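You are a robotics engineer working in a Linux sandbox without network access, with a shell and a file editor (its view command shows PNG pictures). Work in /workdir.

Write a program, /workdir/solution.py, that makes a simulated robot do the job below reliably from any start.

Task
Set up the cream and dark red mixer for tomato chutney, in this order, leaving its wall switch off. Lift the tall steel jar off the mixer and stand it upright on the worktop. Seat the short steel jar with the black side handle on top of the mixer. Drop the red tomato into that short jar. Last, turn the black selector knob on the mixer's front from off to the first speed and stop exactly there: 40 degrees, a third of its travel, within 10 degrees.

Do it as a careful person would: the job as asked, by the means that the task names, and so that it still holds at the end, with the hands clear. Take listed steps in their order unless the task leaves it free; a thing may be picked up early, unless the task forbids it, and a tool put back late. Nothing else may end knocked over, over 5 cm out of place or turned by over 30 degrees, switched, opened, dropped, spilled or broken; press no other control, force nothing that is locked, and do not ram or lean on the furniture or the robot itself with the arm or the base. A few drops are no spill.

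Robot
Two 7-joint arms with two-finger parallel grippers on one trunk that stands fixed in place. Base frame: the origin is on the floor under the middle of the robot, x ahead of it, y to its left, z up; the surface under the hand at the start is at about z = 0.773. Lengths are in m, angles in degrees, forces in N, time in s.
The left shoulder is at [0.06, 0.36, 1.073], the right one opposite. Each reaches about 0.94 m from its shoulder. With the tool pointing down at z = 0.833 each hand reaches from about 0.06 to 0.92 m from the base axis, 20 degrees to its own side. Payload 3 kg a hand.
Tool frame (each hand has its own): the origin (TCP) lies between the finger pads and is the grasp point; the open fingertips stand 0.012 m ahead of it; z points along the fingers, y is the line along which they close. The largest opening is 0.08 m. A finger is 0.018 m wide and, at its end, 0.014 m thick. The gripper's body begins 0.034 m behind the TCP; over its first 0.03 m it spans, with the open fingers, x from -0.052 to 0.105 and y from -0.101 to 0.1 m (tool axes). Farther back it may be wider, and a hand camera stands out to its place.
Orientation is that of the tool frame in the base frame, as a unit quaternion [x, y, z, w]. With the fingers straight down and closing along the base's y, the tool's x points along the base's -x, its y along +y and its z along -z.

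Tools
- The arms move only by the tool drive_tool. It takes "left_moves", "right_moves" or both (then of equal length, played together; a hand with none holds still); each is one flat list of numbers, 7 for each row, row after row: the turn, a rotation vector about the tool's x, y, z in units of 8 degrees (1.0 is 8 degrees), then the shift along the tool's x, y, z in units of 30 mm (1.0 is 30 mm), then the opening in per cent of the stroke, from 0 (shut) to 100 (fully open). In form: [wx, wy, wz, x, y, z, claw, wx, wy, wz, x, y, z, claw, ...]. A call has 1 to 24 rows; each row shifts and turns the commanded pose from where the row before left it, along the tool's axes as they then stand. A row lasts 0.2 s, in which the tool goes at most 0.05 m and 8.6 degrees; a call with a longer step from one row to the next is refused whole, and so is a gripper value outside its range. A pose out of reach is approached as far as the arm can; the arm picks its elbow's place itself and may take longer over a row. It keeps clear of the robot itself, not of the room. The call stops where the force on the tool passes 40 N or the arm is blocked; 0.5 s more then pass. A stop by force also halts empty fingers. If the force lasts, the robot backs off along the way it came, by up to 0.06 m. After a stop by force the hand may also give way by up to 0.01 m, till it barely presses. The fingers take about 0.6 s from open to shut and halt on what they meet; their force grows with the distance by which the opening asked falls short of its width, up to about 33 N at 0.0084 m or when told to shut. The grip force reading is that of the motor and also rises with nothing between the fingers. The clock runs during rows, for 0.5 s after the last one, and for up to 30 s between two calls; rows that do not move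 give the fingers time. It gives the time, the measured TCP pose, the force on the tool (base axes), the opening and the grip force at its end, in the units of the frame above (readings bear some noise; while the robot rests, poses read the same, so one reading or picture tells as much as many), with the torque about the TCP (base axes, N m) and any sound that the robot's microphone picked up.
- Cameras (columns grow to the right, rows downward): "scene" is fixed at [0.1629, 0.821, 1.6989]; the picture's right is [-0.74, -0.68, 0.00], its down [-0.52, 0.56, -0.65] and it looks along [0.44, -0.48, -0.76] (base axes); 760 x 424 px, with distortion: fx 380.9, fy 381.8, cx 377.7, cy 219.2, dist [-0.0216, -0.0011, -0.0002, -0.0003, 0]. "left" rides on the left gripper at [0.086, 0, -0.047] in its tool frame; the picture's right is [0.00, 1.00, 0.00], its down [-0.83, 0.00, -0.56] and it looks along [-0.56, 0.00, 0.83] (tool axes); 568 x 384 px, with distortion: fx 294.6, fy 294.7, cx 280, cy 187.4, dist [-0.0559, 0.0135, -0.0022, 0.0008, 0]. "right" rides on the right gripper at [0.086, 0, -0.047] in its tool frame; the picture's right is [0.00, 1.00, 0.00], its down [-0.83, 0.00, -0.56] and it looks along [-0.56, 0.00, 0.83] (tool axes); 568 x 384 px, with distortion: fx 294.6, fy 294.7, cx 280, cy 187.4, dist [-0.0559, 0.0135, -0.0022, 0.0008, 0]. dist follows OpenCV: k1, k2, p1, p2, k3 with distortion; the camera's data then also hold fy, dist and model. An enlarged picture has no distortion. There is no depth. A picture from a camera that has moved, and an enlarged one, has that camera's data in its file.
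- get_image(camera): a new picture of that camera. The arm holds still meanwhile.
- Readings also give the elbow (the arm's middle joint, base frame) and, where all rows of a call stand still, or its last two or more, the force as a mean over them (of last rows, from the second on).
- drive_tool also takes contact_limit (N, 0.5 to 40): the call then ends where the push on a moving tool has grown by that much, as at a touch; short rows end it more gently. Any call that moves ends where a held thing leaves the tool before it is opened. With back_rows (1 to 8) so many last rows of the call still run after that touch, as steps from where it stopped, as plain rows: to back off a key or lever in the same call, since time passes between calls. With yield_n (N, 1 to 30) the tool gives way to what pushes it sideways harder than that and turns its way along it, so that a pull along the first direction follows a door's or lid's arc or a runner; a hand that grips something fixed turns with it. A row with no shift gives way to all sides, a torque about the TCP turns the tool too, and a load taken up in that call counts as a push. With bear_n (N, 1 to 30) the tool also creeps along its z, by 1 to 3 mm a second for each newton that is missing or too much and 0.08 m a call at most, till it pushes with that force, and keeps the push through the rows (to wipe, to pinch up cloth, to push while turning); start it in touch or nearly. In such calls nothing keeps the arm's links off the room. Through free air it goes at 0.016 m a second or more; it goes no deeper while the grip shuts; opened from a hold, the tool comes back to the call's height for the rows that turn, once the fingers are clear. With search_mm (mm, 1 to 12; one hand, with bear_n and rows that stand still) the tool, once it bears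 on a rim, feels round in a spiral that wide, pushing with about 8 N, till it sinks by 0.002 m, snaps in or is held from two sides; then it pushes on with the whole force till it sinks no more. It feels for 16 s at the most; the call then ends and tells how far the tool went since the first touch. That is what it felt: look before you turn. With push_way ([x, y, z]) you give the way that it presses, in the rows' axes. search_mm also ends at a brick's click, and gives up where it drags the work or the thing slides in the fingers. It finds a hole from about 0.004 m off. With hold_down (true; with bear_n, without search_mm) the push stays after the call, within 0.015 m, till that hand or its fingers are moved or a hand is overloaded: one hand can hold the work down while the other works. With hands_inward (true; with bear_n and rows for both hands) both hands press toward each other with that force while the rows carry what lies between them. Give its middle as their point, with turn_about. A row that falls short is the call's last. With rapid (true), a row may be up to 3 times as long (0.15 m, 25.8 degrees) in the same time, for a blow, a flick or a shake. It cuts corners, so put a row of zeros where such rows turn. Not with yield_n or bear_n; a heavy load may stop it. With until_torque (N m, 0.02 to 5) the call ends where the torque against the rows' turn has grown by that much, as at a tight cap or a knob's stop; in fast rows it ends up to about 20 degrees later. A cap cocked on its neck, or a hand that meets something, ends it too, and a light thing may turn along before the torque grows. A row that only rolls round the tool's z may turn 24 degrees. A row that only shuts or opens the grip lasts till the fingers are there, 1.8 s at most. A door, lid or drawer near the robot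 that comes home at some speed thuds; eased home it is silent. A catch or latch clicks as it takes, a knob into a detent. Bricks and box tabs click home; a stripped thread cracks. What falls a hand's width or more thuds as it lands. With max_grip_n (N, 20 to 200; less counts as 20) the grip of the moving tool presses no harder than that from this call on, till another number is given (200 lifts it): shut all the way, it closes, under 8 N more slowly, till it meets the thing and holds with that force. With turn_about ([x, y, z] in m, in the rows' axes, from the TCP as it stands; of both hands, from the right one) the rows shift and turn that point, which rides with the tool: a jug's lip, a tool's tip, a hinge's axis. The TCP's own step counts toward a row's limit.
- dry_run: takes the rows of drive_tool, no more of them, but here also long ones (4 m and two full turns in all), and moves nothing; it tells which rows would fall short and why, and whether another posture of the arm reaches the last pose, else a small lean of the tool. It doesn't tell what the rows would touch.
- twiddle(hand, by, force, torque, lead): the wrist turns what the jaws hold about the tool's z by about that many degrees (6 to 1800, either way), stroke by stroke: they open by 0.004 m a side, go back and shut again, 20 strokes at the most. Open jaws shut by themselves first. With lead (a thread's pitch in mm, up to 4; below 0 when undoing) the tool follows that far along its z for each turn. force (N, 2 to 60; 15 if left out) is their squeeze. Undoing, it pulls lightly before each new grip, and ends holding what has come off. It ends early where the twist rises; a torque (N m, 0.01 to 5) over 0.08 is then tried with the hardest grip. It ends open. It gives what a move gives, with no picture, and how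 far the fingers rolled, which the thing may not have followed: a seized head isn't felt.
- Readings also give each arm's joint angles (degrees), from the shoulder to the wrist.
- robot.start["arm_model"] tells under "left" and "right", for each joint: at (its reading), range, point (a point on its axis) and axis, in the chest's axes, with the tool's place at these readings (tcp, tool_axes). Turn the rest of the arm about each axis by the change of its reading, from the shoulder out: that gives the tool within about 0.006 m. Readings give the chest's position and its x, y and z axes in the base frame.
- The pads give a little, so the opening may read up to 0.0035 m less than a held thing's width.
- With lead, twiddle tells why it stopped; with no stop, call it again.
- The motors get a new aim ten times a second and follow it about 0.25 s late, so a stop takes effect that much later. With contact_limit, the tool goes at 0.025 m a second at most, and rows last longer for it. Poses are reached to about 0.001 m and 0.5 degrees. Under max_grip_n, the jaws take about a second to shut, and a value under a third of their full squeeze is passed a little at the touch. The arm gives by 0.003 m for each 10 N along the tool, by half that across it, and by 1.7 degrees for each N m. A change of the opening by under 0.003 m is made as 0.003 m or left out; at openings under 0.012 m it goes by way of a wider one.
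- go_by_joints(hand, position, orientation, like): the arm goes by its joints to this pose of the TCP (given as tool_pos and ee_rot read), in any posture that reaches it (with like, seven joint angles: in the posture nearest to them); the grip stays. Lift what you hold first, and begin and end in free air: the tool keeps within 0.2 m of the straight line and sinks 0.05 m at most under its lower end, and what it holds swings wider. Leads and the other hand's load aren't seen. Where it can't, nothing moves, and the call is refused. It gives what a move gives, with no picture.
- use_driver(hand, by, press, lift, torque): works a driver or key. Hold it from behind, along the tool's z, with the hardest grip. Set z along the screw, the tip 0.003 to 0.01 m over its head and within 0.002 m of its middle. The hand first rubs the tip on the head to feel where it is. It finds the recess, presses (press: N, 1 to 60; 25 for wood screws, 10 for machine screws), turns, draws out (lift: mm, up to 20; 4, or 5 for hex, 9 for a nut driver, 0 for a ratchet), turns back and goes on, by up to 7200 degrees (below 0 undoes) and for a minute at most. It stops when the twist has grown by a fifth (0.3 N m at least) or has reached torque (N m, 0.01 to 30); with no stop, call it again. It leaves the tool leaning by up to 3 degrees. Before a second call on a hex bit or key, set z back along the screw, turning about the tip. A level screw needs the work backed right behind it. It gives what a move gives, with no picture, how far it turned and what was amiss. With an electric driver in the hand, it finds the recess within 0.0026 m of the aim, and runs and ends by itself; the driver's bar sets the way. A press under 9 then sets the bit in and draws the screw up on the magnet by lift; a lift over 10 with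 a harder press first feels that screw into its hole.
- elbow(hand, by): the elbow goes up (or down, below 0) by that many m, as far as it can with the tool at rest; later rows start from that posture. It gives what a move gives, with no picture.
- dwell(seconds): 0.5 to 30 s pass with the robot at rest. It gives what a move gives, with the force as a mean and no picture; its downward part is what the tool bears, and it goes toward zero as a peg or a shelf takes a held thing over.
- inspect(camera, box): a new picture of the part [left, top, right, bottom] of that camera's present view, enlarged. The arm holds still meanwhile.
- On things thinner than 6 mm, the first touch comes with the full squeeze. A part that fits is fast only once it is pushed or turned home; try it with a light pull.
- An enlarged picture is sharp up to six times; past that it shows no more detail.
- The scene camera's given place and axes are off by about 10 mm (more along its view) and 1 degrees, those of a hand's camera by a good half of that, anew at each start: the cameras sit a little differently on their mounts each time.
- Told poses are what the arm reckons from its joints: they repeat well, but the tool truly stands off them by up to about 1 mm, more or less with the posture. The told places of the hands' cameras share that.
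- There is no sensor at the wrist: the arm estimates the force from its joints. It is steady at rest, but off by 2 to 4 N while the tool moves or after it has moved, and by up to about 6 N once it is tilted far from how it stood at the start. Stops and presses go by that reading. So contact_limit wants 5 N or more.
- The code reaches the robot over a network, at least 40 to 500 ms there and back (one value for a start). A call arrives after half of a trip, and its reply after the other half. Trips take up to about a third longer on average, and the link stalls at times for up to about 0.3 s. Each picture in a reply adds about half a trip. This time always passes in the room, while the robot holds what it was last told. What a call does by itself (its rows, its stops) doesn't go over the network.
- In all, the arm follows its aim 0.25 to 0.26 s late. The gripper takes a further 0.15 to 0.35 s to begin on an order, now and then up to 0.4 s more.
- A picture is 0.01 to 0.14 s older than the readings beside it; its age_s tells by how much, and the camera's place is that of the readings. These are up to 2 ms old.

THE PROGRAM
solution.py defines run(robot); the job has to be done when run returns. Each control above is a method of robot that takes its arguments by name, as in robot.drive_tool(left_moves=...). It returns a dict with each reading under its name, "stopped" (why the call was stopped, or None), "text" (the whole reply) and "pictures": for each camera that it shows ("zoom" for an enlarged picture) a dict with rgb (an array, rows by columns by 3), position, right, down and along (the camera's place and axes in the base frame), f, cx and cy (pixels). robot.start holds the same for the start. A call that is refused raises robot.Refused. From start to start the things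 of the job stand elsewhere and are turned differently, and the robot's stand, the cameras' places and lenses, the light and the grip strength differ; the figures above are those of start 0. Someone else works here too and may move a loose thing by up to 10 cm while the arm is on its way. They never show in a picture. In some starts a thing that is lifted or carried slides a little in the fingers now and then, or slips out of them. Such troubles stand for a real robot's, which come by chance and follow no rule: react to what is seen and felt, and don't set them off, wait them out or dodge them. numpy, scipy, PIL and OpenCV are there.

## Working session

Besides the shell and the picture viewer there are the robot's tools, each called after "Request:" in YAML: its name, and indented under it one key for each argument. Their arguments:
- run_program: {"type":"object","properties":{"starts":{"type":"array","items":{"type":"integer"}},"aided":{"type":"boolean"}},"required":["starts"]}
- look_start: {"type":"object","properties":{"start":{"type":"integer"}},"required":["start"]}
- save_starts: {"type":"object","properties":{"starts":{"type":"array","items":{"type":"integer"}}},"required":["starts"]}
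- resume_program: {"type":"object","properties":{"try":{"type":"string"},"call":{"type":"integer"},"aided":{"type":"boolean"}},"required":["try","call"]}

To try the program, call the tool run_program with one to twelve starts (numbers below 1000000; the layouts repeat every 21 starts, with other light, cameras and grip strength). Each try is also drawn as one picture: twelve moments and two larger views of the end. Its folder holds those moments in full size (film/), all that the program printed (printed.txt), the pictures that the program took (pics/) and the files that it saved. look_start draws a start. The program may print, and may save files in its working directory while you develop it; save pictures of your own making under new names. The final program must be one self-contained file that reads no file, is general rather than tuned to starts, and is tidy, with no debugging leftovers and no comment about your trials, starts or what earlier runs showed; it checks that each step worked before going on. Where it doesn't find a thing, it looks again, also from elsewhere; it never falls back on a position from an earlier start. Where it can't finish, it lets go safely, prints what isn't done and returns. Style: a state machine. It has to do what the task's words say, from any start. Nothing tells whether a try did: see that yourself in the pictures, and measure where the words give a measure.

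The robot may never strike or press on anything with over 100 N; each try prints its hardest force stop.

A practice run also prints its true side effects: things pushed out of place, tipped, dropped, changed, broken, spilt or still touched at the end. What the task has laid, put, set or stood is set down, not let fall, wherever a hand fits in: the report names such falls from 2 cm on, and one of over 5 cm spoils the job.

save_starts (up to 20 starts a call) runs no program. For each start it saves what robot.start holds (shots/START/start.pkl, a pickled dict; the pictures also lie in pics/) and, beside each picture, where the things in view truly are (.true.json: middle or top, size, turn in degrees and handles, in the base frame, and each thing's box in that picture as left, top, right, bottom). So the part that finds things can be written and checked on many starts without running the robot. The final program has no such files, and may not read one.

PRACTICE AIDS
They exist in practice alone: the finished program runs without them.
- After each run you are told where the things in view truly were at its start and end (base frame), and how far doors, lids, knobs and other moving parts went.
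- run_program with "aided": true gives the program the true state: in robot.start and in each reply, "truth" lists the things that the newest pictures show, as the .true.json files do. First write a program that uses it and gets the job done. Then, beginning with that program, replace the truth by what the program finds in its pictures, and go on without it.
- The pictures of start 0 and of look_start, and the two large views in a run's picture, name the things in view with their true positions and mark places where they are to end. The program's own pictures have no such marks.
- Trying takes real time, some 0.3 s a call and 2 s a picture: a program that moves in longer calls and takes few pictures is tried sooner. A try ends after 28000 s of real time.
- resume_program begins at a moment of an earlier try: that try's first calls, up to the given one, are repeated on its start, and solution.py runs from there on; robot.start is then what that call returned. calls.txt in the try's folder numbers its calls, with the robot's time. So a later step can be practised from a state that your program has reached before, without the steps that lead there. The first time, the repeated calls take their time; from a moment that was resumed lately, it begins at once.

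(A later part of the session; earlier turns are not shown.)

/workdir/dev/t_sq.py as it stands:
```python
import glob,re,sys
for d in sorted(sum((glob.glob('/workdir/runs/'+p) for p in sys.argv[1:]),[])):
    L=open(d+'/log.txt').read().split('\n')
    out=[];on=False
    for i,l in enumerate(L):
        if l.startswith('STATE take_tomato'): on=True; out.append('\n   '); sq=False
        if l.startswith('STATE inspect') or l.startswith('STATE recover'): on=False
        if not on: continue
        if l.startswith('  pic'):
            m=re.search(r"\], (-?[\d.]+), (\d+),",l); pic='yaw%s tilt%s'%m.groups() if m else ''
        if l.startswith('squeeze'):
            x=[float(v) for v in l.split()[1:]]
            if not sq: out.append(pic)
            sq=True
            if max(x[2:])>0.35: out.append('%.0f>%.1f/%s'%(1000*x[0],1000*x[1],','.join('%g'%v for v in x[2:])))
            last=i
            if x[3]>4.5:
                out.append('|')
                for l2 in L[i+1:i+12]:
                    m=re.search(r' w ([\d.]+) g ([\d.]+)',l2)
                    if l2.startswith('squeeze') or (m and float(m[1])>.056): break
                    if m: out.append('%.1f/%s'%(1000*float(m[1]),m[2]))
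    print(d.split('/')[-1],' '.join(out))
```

Request:
run_program:
  starts: [80,81,82,83,87,88,89,90,91,92,93,97]
  aided: true

```text
start 80: the program ran to its end; ended at 321 s after 157 calls; force stops 0; side effects: none; picture: runs/051_start80/film.png
truly, at the start (base frame, m): tall mixer jar middle [0.873, -0.059, 1.029], turned 7.0 degrees; main worktop top [0.559, 0.711, 0.784], turned 7.0 degrees; small mixer jar middle [0.439, 0.075, 0.837], turned -15.0 degrees; mixer jar seat top [0.849, -0.062, 0.944], turned 7.0 degrees; ripe tomato middle [0.496, -0.208, 0.802], turned 49.0 degrees; mixer speed knob middle [0.738, -0.074, 0.852], turned to 0.0 degrees (shut 0.0, open 120.0); puri press lid middle [0.614, 0.387, 0.908], turned to 110.0 degrees (shut 0.0, open 110.0); tall mixer jar lid middle [0.849, -0.062, 1.136], turned 7.0 degrees; pressure cooker lid middle [0.633, -0.435, 1.08], turned 157.0 degrees; brass pestle middle [0.706, 0.224, 0.872], turned 7.0 degrees; kadhi ladle middle [0.921, 0.39, 1.259], turned -83.0 degrees; brass mortar middle [0.593, 0.241, 0.827], turned 7.0 degrees; pressure cooker middle [0.644, -0.44, 0.981], turned 157.0 degrees; peeled chikoo middle [0.701, 0.36, 0.807], turned 4.0 degrees; coconut scraper crank middle [0.891, 0.325, 0.924], turned to -0.4 degrees (shut 0.0, open 360.0); flour sieve middle [0.907, 0.506, 1.314], turned -83.0 degrees
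truly, at the end (base frame, m): tall mixer jar middle [0.627, 0.103, 0.869], turned 25.0 degrees; main worktop top [0.559, 0.711, 0.784], turned 7.0 degrees; small mixer jar middle [0.873, -0.058, 0.997], turned 13.0 degrees; mixer jar seat top [0.849, -0.062, 0.944], turned 7.0 degrees; mixer speed knob middle [0.738, -0.074, 0.852], turned to 39.9 degrees (shut 0.0, open 120.0); tall mixer jar lid middle [0.605, 0.092, 0.976], turned 25.0 degrees; mixer grinder middle [0.849, -0.062, 0.875], turned -83.0 degrees; mixer grinder plug middle [1.022, -0.183, 0.959], turned -83.0 degrees; peppercorn cup middle [0.78, 0.112, 0.822], turned 12.0 degrees; mixer wall switch middle [1.025, -0.263, 0.963], turned to -11.0 degrees (shut -11.0, open 11.0); mixer grinder cord middle [0.999, -0.141, 0.82]; brass pestle middle [0.706, 0.224, 0.872], turned 7.0 degrees
truly, parts that move: mixer speed knob turns from 0 (shut) to 120 (open) degrees: 0 at the start, 0 to 39.9 on the way, 39.9 at the end; puri press lid turns from 0 (shut) to 110 (open) degrees: 110 at the start, 110 to 110 on the way, 110 at the end; coconut scraper crank turns from 0 (shut) to 360 (open) degrees: -0.4 at the start, -0.4 to -0.4 on the way, -0.4 at the end; mixer wall switch turns from -11 (shut) to 11 (open) degrees: -11 at the start, -11 to -11 on the way, -11 at the end; mixer coupler turns from 0 (shut) to 360 (open) degrees: -0 at the start, -0 to -0 on the way, -0 at the end; top ladle drawer slides from 0 (shut) to 430 (open) mm: 0 at the start, 0 to 0 on the way, 0 at the end; large burner knob turns from 0 (shut) to 160 (open) degrees: 0 at the start, 0 to 0 on the way, 0 at the end; middle ladle drawer slides from 0 (shut) to 430 (open) mm: 82.3 at the start, 82.3 to 82.3 on the way, 82.3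 at the end

start 81: the program ran to its end; ended at 296 s after 156 calls; force stops 0; side effects: none; picture: runs/051_start81/film.png
truly, at the start (base frame, m): tall mixer jar middle [0.873, -0.141, 1.028], turned -1.0 degrees; main worktop top [0.666, 0.663, 0.783], turned -1.0 degrees; small mixer jar middle [0.634, -0.101, 0.835], turned 63.0 degrees; mixer jar seat top [0.849, -0.141, 0.943], turned -1.0 degrees; ripe tomato middle [0.432, 0.193, 0.801], turned -68.0 degrees; mixer speed knob middle [0.737, -0.138, 0.851], turned to 0.0 degrees (shut 0.0, open 120.0); tall mixer jar lid middle [0.849, -0.141, 1.134], turned -1.0 degrees; puri press lid middle [0.676, 0.336, 0.907], turned to 110.0 degrees (shut 0.0, open 110.0); pressure cooker lid middle [0.584, -0.482, 1.078], turned 149.0 degrees; kadhi ladle middle [0.982, 0.296, 1.257], turned -91.0 degrees; pressure cooker middle [0.595, -0.488, 0.98], turned 149.0 degrees; flour sieve middle [0.983, 0.413, 1.313], turned -91.0 degrees
truly, at the end (base frame, m): tall mixer jar middle [0.414, 0.057, 0.868], turned 19.0 degrees; main worktop top [0.666, 0.663, 0.783], turned -1.0 degrees; small mixer jar middle [0.851, -0.117, 0.995], turned 86.0 degrees; mixer jar seat top [0.849, -0.141, 0.943], turned -1.0 degrees; mixer speed knob middle [0.737, -0.139, 0.851], turned to 40.1 degrees (shut 0.0, open 120.0); mixer grinder middle [0.849, -0.141, 0.874], turned -91.0 degrees; peppercorn cup middle [0.804, 0.04, 0.821], turned 4.0 degrees; mixer grinder plug middle [1.004, -0.284, 0.958], turned -91.0 degrees; pressure cooker lid middle [0.584, -0.482, 1.078], turned 149.0 degrees; tall mixer jar lid middle [0.391, 0.049, 0.974], turned 19.0 degrees; brass pestle middle [0.745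, 0.161, 0.87], turned -1.0 degrees; mixer wall switch middle [0.996, -0.364, 0.962], turned to -11.0 degrees (shut -11.0, open 11.0); pressure cooker middle [0.595, -0.488, 0.98], turned 149.0 degrees; mixer grinder cord middle [0.986, -0.24, 0.819]; brass mortar middle [0.636, 0.194, 0.826], turned -1.0 degrees
truly, parts that move: mixer speed knob turns from 0 (shut) to 120 (open) degrees: 0 at the start, 0 to 40.1 on the way, 40.1 at the end; puri press lid turns from 0 (shut) to 110 (open) degrees: 110 at the start, 110 to 110 on the way, 110 at the end; mixer wall switch turns from -11 (shut) to 11 (open) degrees: -11 at the start, -11 to -11 on the way, -11 at the end; top ladle drawer slides from 0 (shut) to 430 (open) mm: 62 at the start, 62 to 62 on the way, 62 at the end; mixer coupler turns from 0 (shut) to 360 (open) degrees: -0 at the start, -0 to -0 on the way, -0 at the end; coconut scraper crank turns from 0 (shut) to 360 (open) degrees: -0.4 at the start, -0.4 to -0.4 on the way, -0.4 at the end

start 82: the program ran to its end; ended at 306 s after 155 calls; force stops 0; side effects: none; picture: runs/051_start82/film.png
truly, at the start (base frame, m): tall mixer jar middle [0.842, -0.204, 1.023], turned -2.0 degrees; main worktop top [0.651, 0.604, 0.778], turned -2.0 degrees; small mixer jar middle [0.539, -0.037, 0.83], turned -5.0 degrees; mixer jar seat top [0.818, -0.203, 0.937], turned -2.0 degrees; ripe tomato middle [0.319, 0.116, 0.796], turned 108.0 degrees; mixer speed knob middle [0.707, -0.199, 0.845], turned to 0.0 degrees (shut 0.0, open 120.0); tall mixer jar lid middle [0.818, -0.203, 1.129], turned -2.0 degrees; pressure cooker lid middle [0.547, -0.539, 1.073], turned 148.0 degrees; puri press lid middle [0.655,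 0.276, 0.901], turned to 110.0 degrees (shut 0.0, open 110.0); flour sieve middle [0.963, 0.348, 1.307], turned -92.0 degrees; kadhi ladle middle [0.959, 0.231, 1.252], turned -92.0 degrees; pressure cooker middle [0.558, -0.545, 0.975], turned 148.0 degrees; bhaji masher middle [0.966, 0.465, 1.26], turned -92.0 degrees; puri press lever middle [0.67, 0.578, 0.954], turned to 120.0 degrees (shut 0.0, open 120.0)
truly, at the end (base frame, m): tall mixer jar middle [0.416, -0.217, 0.863], turned -34.0 degrees; main worktop top [0.651, 0.604, 0.778], turned -2.0 degrees; small mixer jar middle [0.843, -0.198, 0.99], turned 17.0 degrees; mixer jar seat top [0.818, -0.203, 0.937], turned -2.0 degrees; mixer speed knob middle [0.707, -0.199, 0.845], turned to 40.6 degrees (shut 0.0, open 120.0); mixer grinder middle [0.818, -0.203, 0.868], turned -92.0 degrees; tall mixer jar lid middle [0.396, -0.203, 0.969], turned -34.0 degrees; peppercorn cup middle [0.776, -0.021, 0.815], turned 3.0 degrees; mixer grinder plug middle [0.97, -0.35, 0.952], turned -92.0 degrees; pressure cooker lid middle [0.547, -0.539, 1.073], turned 148.0 degrees; brass pestle middle [0.72, 0.101, 0.865], turned -2.0 degrees; mixer wall switch middle [0.961, -0.429, 0.957], turned to -11.0 degrees (shut -11.0, open 11.0); pressure cooker middle [0.558, -0.545, 0.975], turned 148.0 degrees; mixer grinder cord middle [0.953, -0.305, 0.813]; brass mortar middle [0.612, 0.135, 0.82], turned -2.0 degrees
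truly, parts that move: mixer speed knob turns from 0 (shut) to 120 (open) degrees: 0 at the start, 0 to 40.6 on the way, 40.6 at the end; puri press lid turns from 0 (shut) to 110 (open) degrees: 110 at the start, 110 to 110 on the way, 110 at the end; puri press lever turns from 0 (shut) to 120 (open) degrees: 120 at the start, 120 to 120 on the way, 120 at the end; mixer wall switch turns from -11 (shut) to 11 (open) degrees: -11 at the start, -11 to -11 on the way, -11 at the end; coconut scraper crank turns from 0 (shut) to 360 (open) degrees: -0.4 at the start, -0.4 to -0.4 on the way, -0.4 at the end; top ladle drawer slides from 0 (shut) to 430 (open) mm: 0 at the start, 0 to 0 on the way, 0 at the end; mixer coupler turns from 0 (shut) to 360 (open) degrees: -0 at the start, -0 to -0 on the way, -0 at the end; right pot cupboard door turns from 0 (shut) to 105 (open) degrees: 0 at the start, 0 to 0 on the way, 0 at the end

start 83: the program ran to its end; ended at 372 s after 192 calls; force stops 0; side effects: ripe tomato broken; picture: runs/051_start83/film.png
truly, at the start (base frame, m): tall mixer jar middle [0.86, -0.006, 1.028], turned 5.0 degrees; main worktop top [0.568, 0.772, 0.783], turned 5.0 degrees; small mixer jar middle [0.506, -0.073, 0.836], turned -150.0 degrees; mixer jar seat top [0.836, -0.008, 0.943], turned 5.0 degrees; ripe tomato middle [0.59, 0.174, 0.801], turned -38.0 degrees; mixer speed knob middle [0.725, -0.018, 0.851], turned to 0.0 degrees (shut 0.0, open 120.0); tall mixer jar lid middle [0.836, -0.008, 1.135], turned 5.0 degrees; pressure cooker lid middle [0.61, -0.376, 1.079], turned 155.0 degrees; puri press lid middle [0.613, 0.447, 0.907], turned to 110.0 degrees (shut 0.0, open 110.0); pressure cooker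 middle [0.621, -0.381, 0.98], turned 155.0 degrees; brass mortar middle [0.589, 0.302, 0.826], turned 5.0 degrees; brass pestle middle [0.701, 0.281, 0.871], turned 5.0 degrees
truly, at the end (base frame, m): tall mixer jar middle [0.366, 0.287, 0.868], turned 46.0 degrees; main worktop top [0.568, 0.772, 0.783], turned 5.0 degrees; small mixer jar middle [0.835, -0.033, 0.996], turned -90.0 degrees; mixer jar seat top [0.836, -0.008, 0.943], turned 5.0 degrees; ripe tomato middle [0.815, -0.018, 0.996], turned 92.0 degrees; mixer speed knob middle [0.725, -0.018, 0.851], turned to 42.7 degrees (shut 0.0, open 120.0); mixer grinder middle [0.836, -0.008, 0.874], turned -85.0 degrees; peppercorn cup middle [0.772, 0.167, 0.821], turned 10.0 degrees; mixer grinder plug middle [1.005, -0.134, 0.958], turned -85.0 degrees; pressure cooker lid middle [0.61, -0.376, 1.079], turned 155.0 degrees; brass pestle middle [0.701, 0.281, 0.871], turned 5.0 degrees; mixer wall switch middle [1.006, -0.215, 0.963], turned to -11.0 degrees (shut -11.0, open 11.0); pressure cooker middle [0.621, -0.381, 0.98], turned 155.0 degrees; mixer grinder cord middle [0.983, -0.092, 0.819]; brass mortar middle [0.589, 0.302, 0.826], turned 5.0 degrees
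truly, parts that move: mixer speed knob turns from 0 (shut) to 120 (open) degrees: 0 at the start, 0 to 42.7 on the way, 42.7 at the end; puri press lid turns from 0 (shut) to 110 (open) degrees: 110 at the start, 110 to 110 on the way, 110 at the end; mixer wall switch turns from -11 (shut) to 11 (open) degrees: -11 at the start, -11 to -11 on the way, -11 at the end; coconut scraper crank turns from 0 (shut) to 360 (open) degrees: -0.4 at the start, -0.4 to -0.4 on the way, -0.4 at the end; mixer coupler turns from 0 (shut) to 360 (open) degrees: 0 at the start, 0 to 0 on the way, 0 at the end; top ladle drawer slides from 0 (shut) to 430 (open) mm: 0 at the start, 0 to 0 on the way, 0 at the end
Setback in drop_tomato: a move was stopped

start 87: the program ran to its end; ended at 339 s after 157 calls; force stops 0; side effects: none; picture: runs/051_start87/film.png
truly, at the start (base frame, m): tall mixer jar middle [0.859, -0.198, 1.024], turned -2.0 degrees; main worktop top [0.656, 0.607, 0.779], turned -2.0 degrees; small mixer jar middle [0.478, -0.027, 0.832], turned 152.0 degrees; mixer jar seat top [0.835, -0.198, 0.939], turned -2.0 degrees; ripe tomato middle [0.369, -0.272, 0.797], turned 106.0 degrees; mixer speed knob middle [0.723, -0.195, 0.847], turned to 0.0 degrees (shut 0.0, open 120.0); pressure cooker lid middle [0.569, -0.537, 1.075], turned 148.0 degrees; tall mixer jar lid middle [0.835, -0.198, 1.131], turned -2.0 degrees; pressure cooker middle [0.579, -0.543, 0.976], turned 148.0 degrees; puri press lid middle [0.665, 0.28, 0.903], turned to 110.0 degrees (shut 0.0, open 110.0)
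truly, at the end (base frame, m): tall mixer jar middle [0.439, 0.149, 0.864], turned 41.0 degrees; main worktop top [0.656, 0.607, 0.779], turned -2.0 degrees; small mixer jar middle [0.813, -0.189, 0.992], turned 160.0 degrees; mixer jar seat top [0.835, -0.198, 0.939], turned -2.0 degrees; ripe tomato middle [0.826, -0.175, 0.995], turned 24.0 degrees; mixer speed knob middle [0.723, -0.195, 0.847], turned to 40.8 degrees (shut 0.0, open 120.0); mixer grinder middle [0.835, -0.198, 0.87], turned -92.0 degrees; peppercorn cup middle [0.79, -0.016, 0.817], turned 4.0 degrees; mixer grinder plug middle [0.989, -0.342, 0.954], turned -92.0 degrees; pressure cooker lid middle [0.569, -0.537, 1.075], turned 148.0 degrees; brass pestle middle [0.733, 0.105, 0.867], turned -2.0 degrees; pressure cooker middle [0.579, -0.543, 0.976], turned 148.0 degrees; mixer wall switch middle [0.981, -0.422, 0.959], turned to -11.0 degrees (shut -11.0, open 11.0); mixer grinder cord middle [0.971, -0.298, 0.815]; tall mixer jar lid middle [0.42, 0.133, 0.971], turned 41.0 degrees; brass mortar middle [0.624, 0.138, 0.822], turned -2.0 degrees
truly, parts that move: mixer speed knob turns from 0 (shut) to 120 (open) degrees: 0 at the start, 0 to 40.9 on the way, 40.8 at the end; puri press lid turns from 0 (shut) to 110 (open) degrees: 110 at the start, 110 to 110 on the way, 110 at the end; mixer wall switch turns from -11 (shut) to 11 (open) degrees: -11 at the start, -11 to -11 on the way, -11 at the end; coconut scraper crank turns from 0 (shut) to 360 (open) degrees: -0.4 at the start, -0.4 to -0.4 on the way, -0.4 at the end; mixer coupler turns from 0 (shut) to 360 (open) degrees: 0 at the start, 0 to 0 on the way, 0 at the end; top ladle drawer slides from 0 (shut) to 430 (open) mm: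 0 at the start, 0 to 0 on the way, 0 at the end; middle ladle drawer slides from 0 (shut) to 430 (open) mm: 71.8 at the start, 71.8 to 71.8 on the way, 71.8 at the end

start 88: the program ran to its end; ended at 584 s after 256 calls; force stops 0; side effects: ripe tomato broken; picture: runs/051_start88/film.png
truly, at the start (base frame, m): tall mixer jar middle [0.91, -0.352, 1.018], turned 0.0 degrees; main worktop top [0.683, 0.447, 0.773], turned 0.0 degrees; small mixer jar middle [0.472, -0.108, 0.826], turned 104.0 degrees; mixer jar seat top [0.885, -0.353, 0.933], turned 0.0 degrees; ripe tomato middle [0.464, -0.418, 0.791], turned -169.0 degrees; mixer speed knob middle [0.774, -0.353, 0.841], turned to 0.0 degrees (shut 0.0, open 120.0); puri press lid middle [0.701, 0.12, 0.897], turned to 110.0 degrees (shut 0.0, open 110.0)
truly, at the end (base frame, m): tall mixer jar middle [0.648, -0.17, 0.858], turned 3.0 degrees; main worktop top [0.683, 0.447, 0.773], turned 0.0 degrees; small mixer jar middle [0.872, -0.333, 0.986], turned 126.0 degrees; mixer jar seat top [0.885, -0.353, 0.933], turned 0.0 degrees; ripe tomato middle [0.869, -0.369, 0.986], turned -95.0 degrees; mixer speed knob middle [0.774, -0.353, 0.841], turned to 40.2 degrees (shut 0.0, open 120.0); tall mixer jar lid middle [0.623, -0.171, 0.965], turned 3.0 degrees; mixer grinder middle [0.885, -0.353, 0.864], turned -90.0 degrees; mixer grinder plug middle [1.044, -0.492, 0.948], turned -90.0 degrees; peppercorn cup middle [0.836, -0.173, 0.811], turned 6.0 degrees; pressure cooker lid middle [0.63, -0.7, 1.069], turned 150.0 degrees; mixer wall switch middle [1.038, -0.572, 0.953], turned to -11.0 degrees (shut -11.0, open 11.0); pressure cooker middle [0.64, -0.706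, 0.97], turned 150.0 degrees; mixer grinder cord middle [1.025, -0.448, 0.809]; brass pestle middle [0.774, -0.053, 0.861], turned 0.0 degrees
truly, parts that move: mixer speed knob turns from 0 (shut) to 120 (open) degrees: 0 at the start, 0 to 40.2 on the way, 40.2 at the end; puri press lid turns from 0 (shut) to 110 (open) degrees: 110 at the start, 110 to 110 on the way, 110 at the end; mixer wall switch turns from -11 (shut) to 11 (open) degrees: -11 at the start, -11 to -11 on the way, -11 at the end; coconut scraper crank turns from 0 (shut) to 360 (open) degrees: -0.4 at the start, -0.4 to -0.4 on the way, -0.4 at the end; mixer coupler turns from 0 (shut) to 360 (open) degrees: 0 at the start, 0 to 0 on the way, 0 at the end; top ladle drawer slides from 0 (shut) to 430 (open) mm: 51 at the start, 51 to 51 on the way, 51 at the end; large burner knob turns from 0 (shut) to 160 (open) degrees: 0 at the start, 0 to 0 on the way, 0 at the end; middle ladle drawer slides from 0 (shut) to 430 (open) mm: 75.9 at the start, 75.9 to 75.9 on the way, 75.9 at the end
Setback in drop_tomato: a move was stopped
Setback in take_tomato: the load was lost
Setback in take_tomato: the load was lost

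start 89: the program ran to its end; ended at 335 s after 156 calls; force stops 0; side effects: none; picture: runs/051_start89/film.png
truly, at the start (base frame, m): tall mixer jar middle [0.846, -0.383, 1.014], turned -5.0 degrees; main worktop top [0.686, 0.433, 0.769], turned -5.0 degrees; small mixer jar middle [0.55, -0.26, 0.822], turned 53.0 degrees; mixer jar seat top [0.822, -0.381, 0.929], turned -5.0 degrees; ripe tomato middle [0.368, -0.182, 0.787], turned 158.0 degrees; mixer speed knob middle [0.711, -0.372, 0.837], turned to 0.0 degrees (shut 0.0, open 120.0); tall mixer jar lid middle [0.822, -0.381, 1.12], turned -5.0 degrees; small mixer jar lid middle [0.463, 0.149, 0.79], turned -5.0 degrees; pressure cooker lid middle [0.539, -0.706, 1.064], turned 145.0 degrees; puri press lid middle [0.677, 0.105, 0.893], turned to 110.0 degrees (shut 0.0, open 110.0)
truly, at the end (base frame, m): tall mixer jar middle [0.458, -0.034, 0.854], turned 51.0 degrees; main worktop top [0.686, 0.433, 0.769], turned -5.0 degrees; small mixer jar middle [0.817, -0.358, 0.982], turned 101.0 degrees; mixer jar seat top [0.822, -0.381, 0.929], turned -4.0 degrees; ripe tomato middle [0.84, -0.38, 0.982], turned -140.0 degrees; mixer speed knob middle [0.711, -0.372, 0.837], turned to 40.1 degrees (shut 0.0, open 120.0); mixer grinder middle [0.822, -0.381, 0.86], turned -94.0 degrees; mixer grinder plug middle [0.969, -0.533, 0.944], turned -95.0 degrees; peppercorn cup middle [0.787, -0.197, 0.807], turned 1.0 degrees; pressure cooker lid middle [0.539, -0.706, 1.064], turned 145.0 degrees; mixer wall switch middle [0.956, -0.612, 0.948], turned to -11.0 degrees (shut -11.0, open 11.0); pressure cooker middle [0.549, -0.713, 0.966], turned 145.0 degrees; brass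 pestle middle [0.736, -0.073, 0.856], turned -5.0 degrees; mixer grinder cord middle [0.953, -0.488, 0.805]; tall mixer jar lid middle [0.442, -0.053, 0.96], turned 51.0 degrees
truly, parts that move: mixer speed knob turns from 0 (shut) to 120 (open) degrees: 0 at the start, 0 to 40.1 on the way, 40.1 at the end; puri press lid turns from 0 (shut) to 110 (open) degrees: 110 at the start, 110 to 110 on the way, 110 at the end; mixer wall switch turns from -11 (shut) to 11 (open) degrees: -11 at the start, -11 to -11 on the way, -11 at the end; coconut scraper crank turns from 0 (shut) to 360 (open) degrees: -0.4 at the start, -0.4 to -0.4 on the way, -0.4 at the end; mixer coupler turns from 0 (shut) to 360 (open) degrees: 0 at the start, 0 to 0 on the way, 0 at the end; top ladle drawer slides from 0 (shut) to 430 (open) mm: 0 at the start, 0 to 0 on the way, 0 at the end; middle ladle drawer slides from 0 (shut) to 430 (open) mm: 73.1 at the start, 73.1 to 73.1 on the way, 73.1 at the end

start 90: the program ran to its end; ended at 362 s after 196 calls; force stops 0; side effects: none; picture: runs/051_start90/film.png
truly, at the start (base frame, m): tall mixer jar middle [0.86, -0.05, 1.026], turned 4.0 degrees; main worktop top [0.577, 0.732, 0.781], turned 4.0 degrees; small mixer jar middle [0.55, -0.13, 0.833], turned 154.0 degrees; mixer jar seat top [0.836, -0.052, 0.941], turned 4.0 degrees; ripe tomato middle [0.342, 0.166, 0.799], turned 113.0 degrees; mixer speed knob middle [0.725, -0.06, 0.849], turned to 0.0 degrees (shut 0.0, open 120.0); pressure cooker lid middle [0.606, -0.416, 1.076], turned 154.0 degrees; puri press lid middle [0.619, 0.406, 0.904], turned to 110.0 degrees (shut 0.0, open 110.0); tall mixer jar lid middle [0.836, -0.052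, 1.132], turned 4.0 degrees; pressure cooker middle [0.616, -0.421, 0.978], turned 154.0 degrees; brass mortar middle [0.592, 0.261, 0.824], turned 4.0 degrees; brass pestle middle [0.704, 0.24, 0.868], turned 4.0 degrees; small mixer jar lid middle [0.4, 0.418, 0.802], turned 4.0 degrees; peeled chikoo middle [0.705, 0.376, 0.804], turned 1.0 degrees
truly, at the end (base frame, m): tall mixer jar middle [0.523, 0.125, 0.866], turned 0.0 degrees; main worktop top [0.577, 0.732, 0.781], turned 4.0 degrees; small mixer jar middle [0.812, -0.045, 0.993], turned 162.0 degrees; mixer jar seat top [0.836, -0.052, 0.941], turned 4.0 degrees; mixer speed knob middle [0.725, -0.06, 0.849], turned to 40.7 degrees (shut 0.0, open 120.0); mixer grinder middle [0.836, -0.052, 0.872], turned -86.0 degrees; tall mixer jar lid middle [0.499, 0.125, 0.972], turned 0.0 degrees; peppercorn cup middle [0.774, 0.124, 0.818], turned 10.0 degrees; mixer grinder plug middle [1.004, -0.179, 0.956], turned -86.0 degrees; pressure cooker lid middle [0.606, -0.416, 1.076], turned 154.0 degrees; mixer wall switch middle [1.004, -0.26, 0.96], turned to -11.0 degrees (shut -11.0, open 11.0); brass pestle middle [0.704, 0.24, 0.868], turned 4.0 degrees; pressure cooker middle [0.616, -0.421, 0.978], turned 154.0 degrees; mixer grinder cord middle [0.982, -0.137, 0.817]; brass mortar middle [0.592, 0.261, 0.824], turned 4.0 degrees
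truly, parts that move: mixer speed knob turns from 0 (shut) to 120 (open) degrees: 0 at the start, 0 to 41.2 on the way, 40.7 at the end; puri press lid turns from 0 (shut) to 110 (open) degrees: 110 at the start, 110 to 110 on the way, 110 at the end; mixer wall switch turns from -11 (shut) to 11 (open) degrees: -11 at the start, -11 to -11 on the way, -11 at the end; coconut scraper crank turns from 0 (shut) to 360 (open) degrees: -0.4 at the start, -0.4 to -0.4 on the way, -0.4 at the end; mixer coupler turns from 0 (shut) to 360 (open) degrees: 0 at the start, 0 to 0 on the way, 0 at the end

start 91: the program ran to its end; ended at 328 s after 155 calls; force stops 0; side effects: none; picture: runs/051_start91/film.png
truly, at the start (base frame, m): tall mixer jar middle [0.928, -0.368, 1.018], turned -5.0 degrees; main worktop top [0.772, 0.448, 0.773], turned -5.0 degrees; small mixer jar middle [0.52, -0.356, 0.825], turned -159.0 degrees; mixer jar seat top [0.903, -0.366, 0.933], turned -5.0 degrees; ripe tomato middle [0.478, -0.119, 0.791], turned -144.0 degrees; mixer speed knob middle [0.792, -0.357, 0.841], turned to 0.0 degrees (shut 0.0, open 120.0); pressure cooker lid middle [0.618, -0.69, 1.068], turned 145.0 degrees; pressure cooker middle [0.628, -0.697, 0.97], turned 145.0 degrees; puri press lid middle [0.761, 0.12, 0.896], turned to 110.0 degrees (shut 0.0, open 110.0); tall mixer jar lid middle [0.903, -0.366, 1.124], turned -5.0 degrees
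truly, at the end (base frame, m): tall mixer jar middle [0.681, -0.166, 0.858], turned -2.0 degrees; main worktop top [0.772, 0.448, 0.773], turned -5.0 degrees; small mixer jar middle [0.885, -0.38, 0.985], turned -145.0 degrees; mixer jar seat top [0.904, -0.367, 0.933], turned -5.0 degrees; ripe tomato middle [0.9, -0.345, 0.989], turned -176.0 degrees; mixer speed knob middle [0.792, -0.357, 0.841], turned to 40.3 degrees (shut 0.0, open 120.0); tall mixer jar lid middle [0.657, -0.165, 0.964], turned -2.0 degrees; mixer grinder middle [0.904, -0.367, 0.864], turned -95.0 degrees; mixer grinder plug middle [1.049, -0.519, 0.948], turned -95.0 degrees; peppercorn cup middle [0.87, -0.183, 0.81], turned 1.0 degrees; pressure cooker lid middle [0.618, -0.69, 1.068], turned 145.0 degrees; mixer wall switch middle [1.036, -0.599, 0.952], turned to -11.0 degrees (shut -11.0, open 11.0); pressure cooker middle [0.628, -0.697, 0.97], turned 145.0 degrees; mixer grinder cord middle [1.034, -0.474, 0.809]; brass pestle middle [0.819, -0.058, 0.86], turned -5.0 degrees
truly, parts that move: mixer speed knob turns from 0 (shut) to 120 (open) degrees: 0 at the start, 0 to 40.3 on the way, 40.3 at the end; puri press lid turns from 0 (shut) to 110 (open) degrees: 110 at the start, 110 to 110 on the way, 110 at the end; mixer wall switch turns from -11 (shut) to 11 (open) degrees: -11 at the start, -11 to -11 on the way, -11 at the end; coconut scraper crank turns from 0 (shut) to 360 (open) degrees: -0.4 at the start, -0.4 to -0.4 on the way, -0.4 at the end; mixer coupler turns from 0 (shut) to 360 (open) degrees: -0 at the start, -0 to -0 on the way, -0 at the end; top ladle drawer slides from 0 (shut) to 430 (open) mm: 67.2 at the start, 67.2 to 67.2 on the way, 67.2 at the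 end

start 92: the program ran to its end; ended at 344 s after 157 calls; force stops 0; side effects: none; picture: runs/051_start92/film.png
truly, at the start (base frame, m): tall mixer jar middle [0.816, -0.235, 1.016], turned -3.0 degrees; main worktop top [0.64, 0.577, 0.771], turned -3.0 degrees; small mixer jar middle [0.395, -0.007, 0.823], turned -157.0 degrees; mixer jar seat top [0.792, -0.234, 0.931], turned -3.0 degrees; ripe tomato middle [0.27, -0.257, 0.789], turned -155.0 degrees; mixer speed knob middle [0.68, -0.227, 0.839], turned to 0.0 degrees (shut 0.0, open 120.0); tall mixer jar lid middle [0.792, -0.234, 1.122], turned -3.0 degrees; kadhi ladle middle [0.941, 0.198, 1.245], turned -93.0 degrees; pressure cooker lid middle [0.515, -0.564, 1.066], turned 147.0 degrees; flour sieve middle [0.947, 0.315, 1.301], turned -93.0 degrees; puri press lid middle [0.638, 0.249, 0.895], turned to 110.0 degrees (shut 0.0, open 110.0); pressure cooker middle [0.525, -0.571, 0.968], turned 147.0 degrees; brass pestle middle [0.7, 0.072, 0.858], turned -3.0 degrees; coconut scraper crank middle [0.9, 0.139, 0.911], turned to -0.4 degrees (shut 0.0, open 360.0); bhaji masher middle [0.952, 0.432, 1.254], turned -93.0 degrees; mixer grinder middle [0.792, -0.234, 0.862], turned -93.0 degrees
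truly, at the end (base frame, m): tall mixer jar middle [0.581, -0.054, 0.856], turned 17.0 degrees; main worktop top [0.64, 0.577, 0.771], turned -3.0 degrees; small mixer jar middle [0.776, -0.248, 0.983], turned -143.0 degrees; mixer jar seat top [0.792, -0.234, 0.931], turned -3.0 degrees; mixer speed knob middle [0.68, -0.227, 0.839], turned to 40.7 degrees (shut 0.0, open 120.0); tall mixer jar lid middle [0.557, -0.062, 0.962], turned 17.0 degrees; mixer grinder middle [0.792, -0.234, 0.862], turned -93.0 degrees; mixer grinder plug middle [0.941, -0.383, 0.946], turned -93.0 degrees; pressure cooker lid middle [0.515, -0.564, 1.066], turned 147.0 degrees; peppercorn cup middle [0.753, -0.051, 0.809], turned 2.0 degrees; mixer wall switch middle [0.93, -0.463, 0.95], turned to -11.0 degrees (shut -11.0, open 11.0); pressure cooker middle [0.525, -0.571, 0.968], turned 147.0 degrees; mixer grinder cord middle [0.925, -0.338, 0.807]; brass pestle middle [0.7, 0.072, 0.858], turned -3.0 degrees
truly, parts that move: mixer speed knob turns from 0 (shut) to 120 (open) degrees: 0 at the start, 0 to 40.7 on the way, 40.7 at the end; puri press lid turns from 0 (shut) to 110 (open) degrees: 110 at the start, 110 to 110 on the way, 110 at the end; coconut scraper crank turns from 0 (shut) to 360 (open) degrees: -0.4 at the start, -0.4 to -0.4 on the way, -0.4 at the end; mixer wall switch turns from -11 (shut) to 11 (open) degrees: -11 at the start, -11 to -11 on the way, -11 at the end; mixer coupler turns from 0 (shut) to 360 (open) degrees: -0 at the start, -0 to -0 on the way, -0 at the end; large burner knob turns from 0 (shut) to 160 (open) degrees: 0 at the start, 0 to 0 on the way, 0 at the end; top ladle drawer slides from 0 (shut) to 430 (open) mm: 0 at the start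, 0 to 0 on the way, 0 at the end; middle ladle drawer slides from 0 (shut) to 430 (open) mm: 81.9 at the start, 81.9 to 81.9 on the way, 81.9 at the end

start 93: the program ran to its end; ended at 387 s after 183 calls; force stops 0; side effects: none; picture: runs/051_start93/film.png
truly, at the start (base frame, m): tall mixer jar middle [0.86, 0.08, 1.029], turned 5.0 degrees; main worktop top [0.563, 0.856, 0.783], turned 5.0 degrees; small mixer jar middle [0.581, 0.221, 0.836], turned 135.0 degrees; ripe tomato middle [0.398, 0.306, 0.801], turned 40.0 degrees; mixer speed knob middle [0.725, 0.068, 0.851], turned to 0.0 degrees (shut 0.0, open 120.0); tall mixer jar lid middle [0.836, 0.078, 1.135], turned 5.0 degrees; pressure cooker lid middle [0.612, -0.291, 1.079], turned 155.0 degrees; pressure cooker middle [0.623, -0.296, 0.981], turned 155.0 degrees; puri press lid middle [0.61, 0.532, 0.907], turned to 110.0 degrees (shut 0.0, open 110.0)
truly, at the end (base frame, m): tall mixer jar middle [0.43, -0.101, 0.869], turned 3.0 degrees; main worktop top [0.563, 0.856, 0.783], turned 5.0 degrees; small mixer jar middle [0.838, 0.101, 0.996], turned 88.0 degrees; mixer speed knob middle [0.725, 0.068, 0.851], turned to 39.8 degrees (shut 0.0, open 120.0); mixer grinder middle [0.836, 0.078, 0.874], turned -85.0 degrees; tall mixer jar lid middle [0.406, -0.102, 0.975], turned 3.0 degrees; mixer grinder plug middle [1.006, -0.047, 0.958], turned -85.0 degrees; pressure cooker lid middle [0.612, -0.291, 1.079], turned 155.0 degrees; peppercorn cup middle [0.77, 0.253, 0.821], turned 11.0 degrees; pressure cooker middle [0.623, -0.296, 0.981], turned 155.0 degrees; mixer wall switch middle [1.007, -0.127, 0.963], turned to -11.0 degrees (shut -11.0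, open 11.0); mixer grinder cord middle [0.983, -0.005, 0.819]; brass pestle middle [0.699, 0.366, 0.871], turned 5.0 degrees
truly, parts that move: mixer speed knob turns from 0 (shut) to 120 (open) degrees: 0 at the start, 0 to 39.8 on the way, 39.8 at the end; puri press lid turns from 0 (shut) to 110 (open) degrees: 110 at the start, 110 to 110 on the way, 110 at the end; large burner knob turns from 0 (shut) to 160 (open) degrees: 0 at the start, 0 to 0 on the way, 0 at the end; mixer wall switch turns from -11 (shut) to 11 (open) degrees: -11 at the start, -11 to -11 on the way, -11 at the end; mixer coupler turns from 0 (shut) to 360 (open) degrees: -0 at the start, -0 to -0 on the way, -0 at the end; coconut scraper crank turns from 0 (shut) to 360 (open) degrees: -0.4 at the start, -0.4 to -0.4 on the way, -0.4 at the end
Setback in take_short_jar: the short jar is no longer where it was

start 97: the program ran to its end; ended at 188 s after 127 calls; force stops 0; side effects: wet jar tipped; wet jar was dropped, not set down; picture: runs/051_start97/film.png
truly, at the start (base frame, m): tall mixer jar middle [0.833, -0.376, 1.029], turned -1.0 degrees; main worktop top [0.628, 0.429, 0.783], turned -1.0 degrees; small mixer jar middle [0.512, -0.166, 0.836], turned 175.0 degrees; mixer jar seat top [0.808, -0.375, 0.943], turned -1.0 degrees; ripe tomato middle [0.439, -0.302, 0.801], turned 110.0 degrees; mixer speed knob middle [0.697, -0.373, 0.851], turned to 0.0 degrees (shut 0.0, open 120.0); tall mixer jar lid middle [0.808, -0.375, 1.135], turned -1.0 degrees; puri press lid middle [0.637, 0.102, 0.907], turned to 110.0 degrees (shut 0.0, open 110.0); pressure cooker lid middle [0.543, -0.715, 1.079], turned 149.0 degrees
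truly, at the end (base frame, m): tall mixer jar middle [0.883, -0.361, 1.012], turned -15.0 degrees; main worktop top [0.628, 0.429, 0.783], turned -1.0 degrees; small mixer jar middle [0.512, -0.166, 0.836], turned 175.0 degrees; mixer jar seat top [0.808, -0.375, 0.943], turned -1.0 degrees; ripe tomato middle [0.439, -0.302, 0.801], turned 110.0 degrees; mixer speed knob middle [0.697, -0.373, 0.851], turned to 0.0 degrees (shut 0.0, open 120.0)
truly, parts that move: mixer speed knob turns from 0 (shut) to 120 (open) degrees: 0 at the start, 0 to 0 on the way, 0 at the end; puri press lid turns from 0 (shut) to 110 (open) degrees: 110 at the start, 110 to 110 on the way, 110 at the end; mixer wall switch turns from -11 (shut) to 11 (open) degrees: -11 at the start, -11 to -11 on the way, -11 at the end; coconut scraper crank turns from 0 (shut) to 360 (open) degrees: -0.4 at the start, -0.4 to -0.4 on the way, -0.4 at the end; mixer coupler turns from 0 (shut) to 360 (open) degrees: 4.2 at the start, 4.2 to 4.2 on the way, 4.2 at the end
Setback in take_tall_jar: a move was stopped
Setback in stand_tall_jar: a move was stopped
Setback in survey: nothing was found to stand the tall jar on the worktop
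Setback in survey: nothing was found to stand the tall jar on the worktop
Setback in survey: nothing was found to stand the tall jar on the worktop
Setback in survey: nothing was found to stand the tall jar on the worktop
Not done: stand the tall jar on the worktop
Not done: seat the short jar on the mixer
Not done: drop the tomato into the short jar
Not done: turn the knob to the first speed
```

```bash
cd /workdir && ls && ls runs | tail -15 && wc -l src/*.py && python dev/t_sq.py '051*'
```

```text
__pycache__
build.sh
dev
old
pics
runs
shots
solution.py
src
start0
view
048_start79
049_start46
050_start79
051_start80
051_start81
051_start82
051_start83
051_start87
051_start88
051_start89
051_start90
051_start91
051_start92
051_start93
051_start97
  204 src/a_base.py
  139 src/b_view.py
  109 src/c_mixer.py
  191 src/d_things.py
  117 src/e_room.py
  180 src/f_arm.py
  129 src/g_plan.py
  334 src/h_job.py
 1403 total
051_start80 
    yaw49.0 tilt22 47>49.0/7.2,7.2,7.2 | 49.0/6.6 49.0/7.5 49.0/7.1 49.0/7.2 49.0/6.9
051_start81 
    yaw-68.0 tilt22 47>49.0/7.9,7.9,7.9 | 49.0/7.6 49.0/7.9 49.0/8.1 49.0/7.5 49.0/7.6
051_start82 
    yaw108.0 tilt22 48>49.2/6.2,6.2,6.2 | 49.2/6.0 49.2/6.1 49.2/5.8 49.2/5.5 49.2/5.8
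051_start83 
    yaw-38.0 tilt22 49>49.6/2.4,2.4,2.4 37>39.4/17.8,17.8,17.8 | 39.4/17.7 39.4/17.4 35.4/0.0 
    yaw-124.0 tilt138 40>42.8/16.5,16.5,16.5 | 42.8/16.1 42.8/16.1 42.2/14.5 42.2/13.8 53.0/0.0 53.4/0.1 53.4/0.0
051_start87 
    yaw106.0 tilt22 49>49.4/4.6,4.6,4.6 | 47.3/14.4 45>47.3/14.4,14.4,14.4 | 47.3/14.1 47.3/13.6 47.3/15.0 47.3/14.5 47.3/15.2
051_start88 
    yaw-169.0 tilt22 46>48.3/11.8,11.8,11.8 | 48.3/11.2 48.3/11.4 46.0/0.2 
    yaw139.0 tilt81 49>44.8/22.4,22.4,22.4 | 49.8/0.0 
    yaw138.0 tilt81 47>45.6/33.2,33.2,33.2 | 47.1/0.1 
    yaw138.0 tilt81 46>47.1/3.8,3.8,3.8 42>44.5/17.5,17.5,17.5 | 44.5/17.9 43.3/13.1 43.3/13.4 43.3/12.7 43.3/13.0 54.3/0.0 54.3/0.0 54.3/0.0
051_start89 
    yaw158.0 tilt22 50>52.2/9.5,9.5,9.5 | 52.2/10.0 52.2/9.9 52.2/9.0 52.2/10.3 52.2/9.7
051_start90 
    yaw113.0 tilt22 46>48.3/11.2,11.2,11.2 | 48.3/11.4 48.3/11.1 48.3/11.2 48.3/10.8 48.3/11.8
051_start91 
    yaw-144.0 tilt22 48>50.0/8.8,8.8,8.8 | 50.0/9.0 50.0/8.9 50.0/8.8 50.0/8.6 50.0/8.8
051_start92 
    yaw-155.0 tilt22 48>49.9/6,6,6 | 48.6/11.7 46>48.6/11.7,11.7,11.7 | 48.6/11.9 48.6/11.2 48.6/11.5 48.6/11.8 48.6/10.8
051_start93 
    yaw40.0 tilt22 49>50.2/8.9,8.9,8.9 | 50.2/9.0 50.2/9.4 50.2/8.7 50.2/9.2 50.2/9.2
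051_start97 
```

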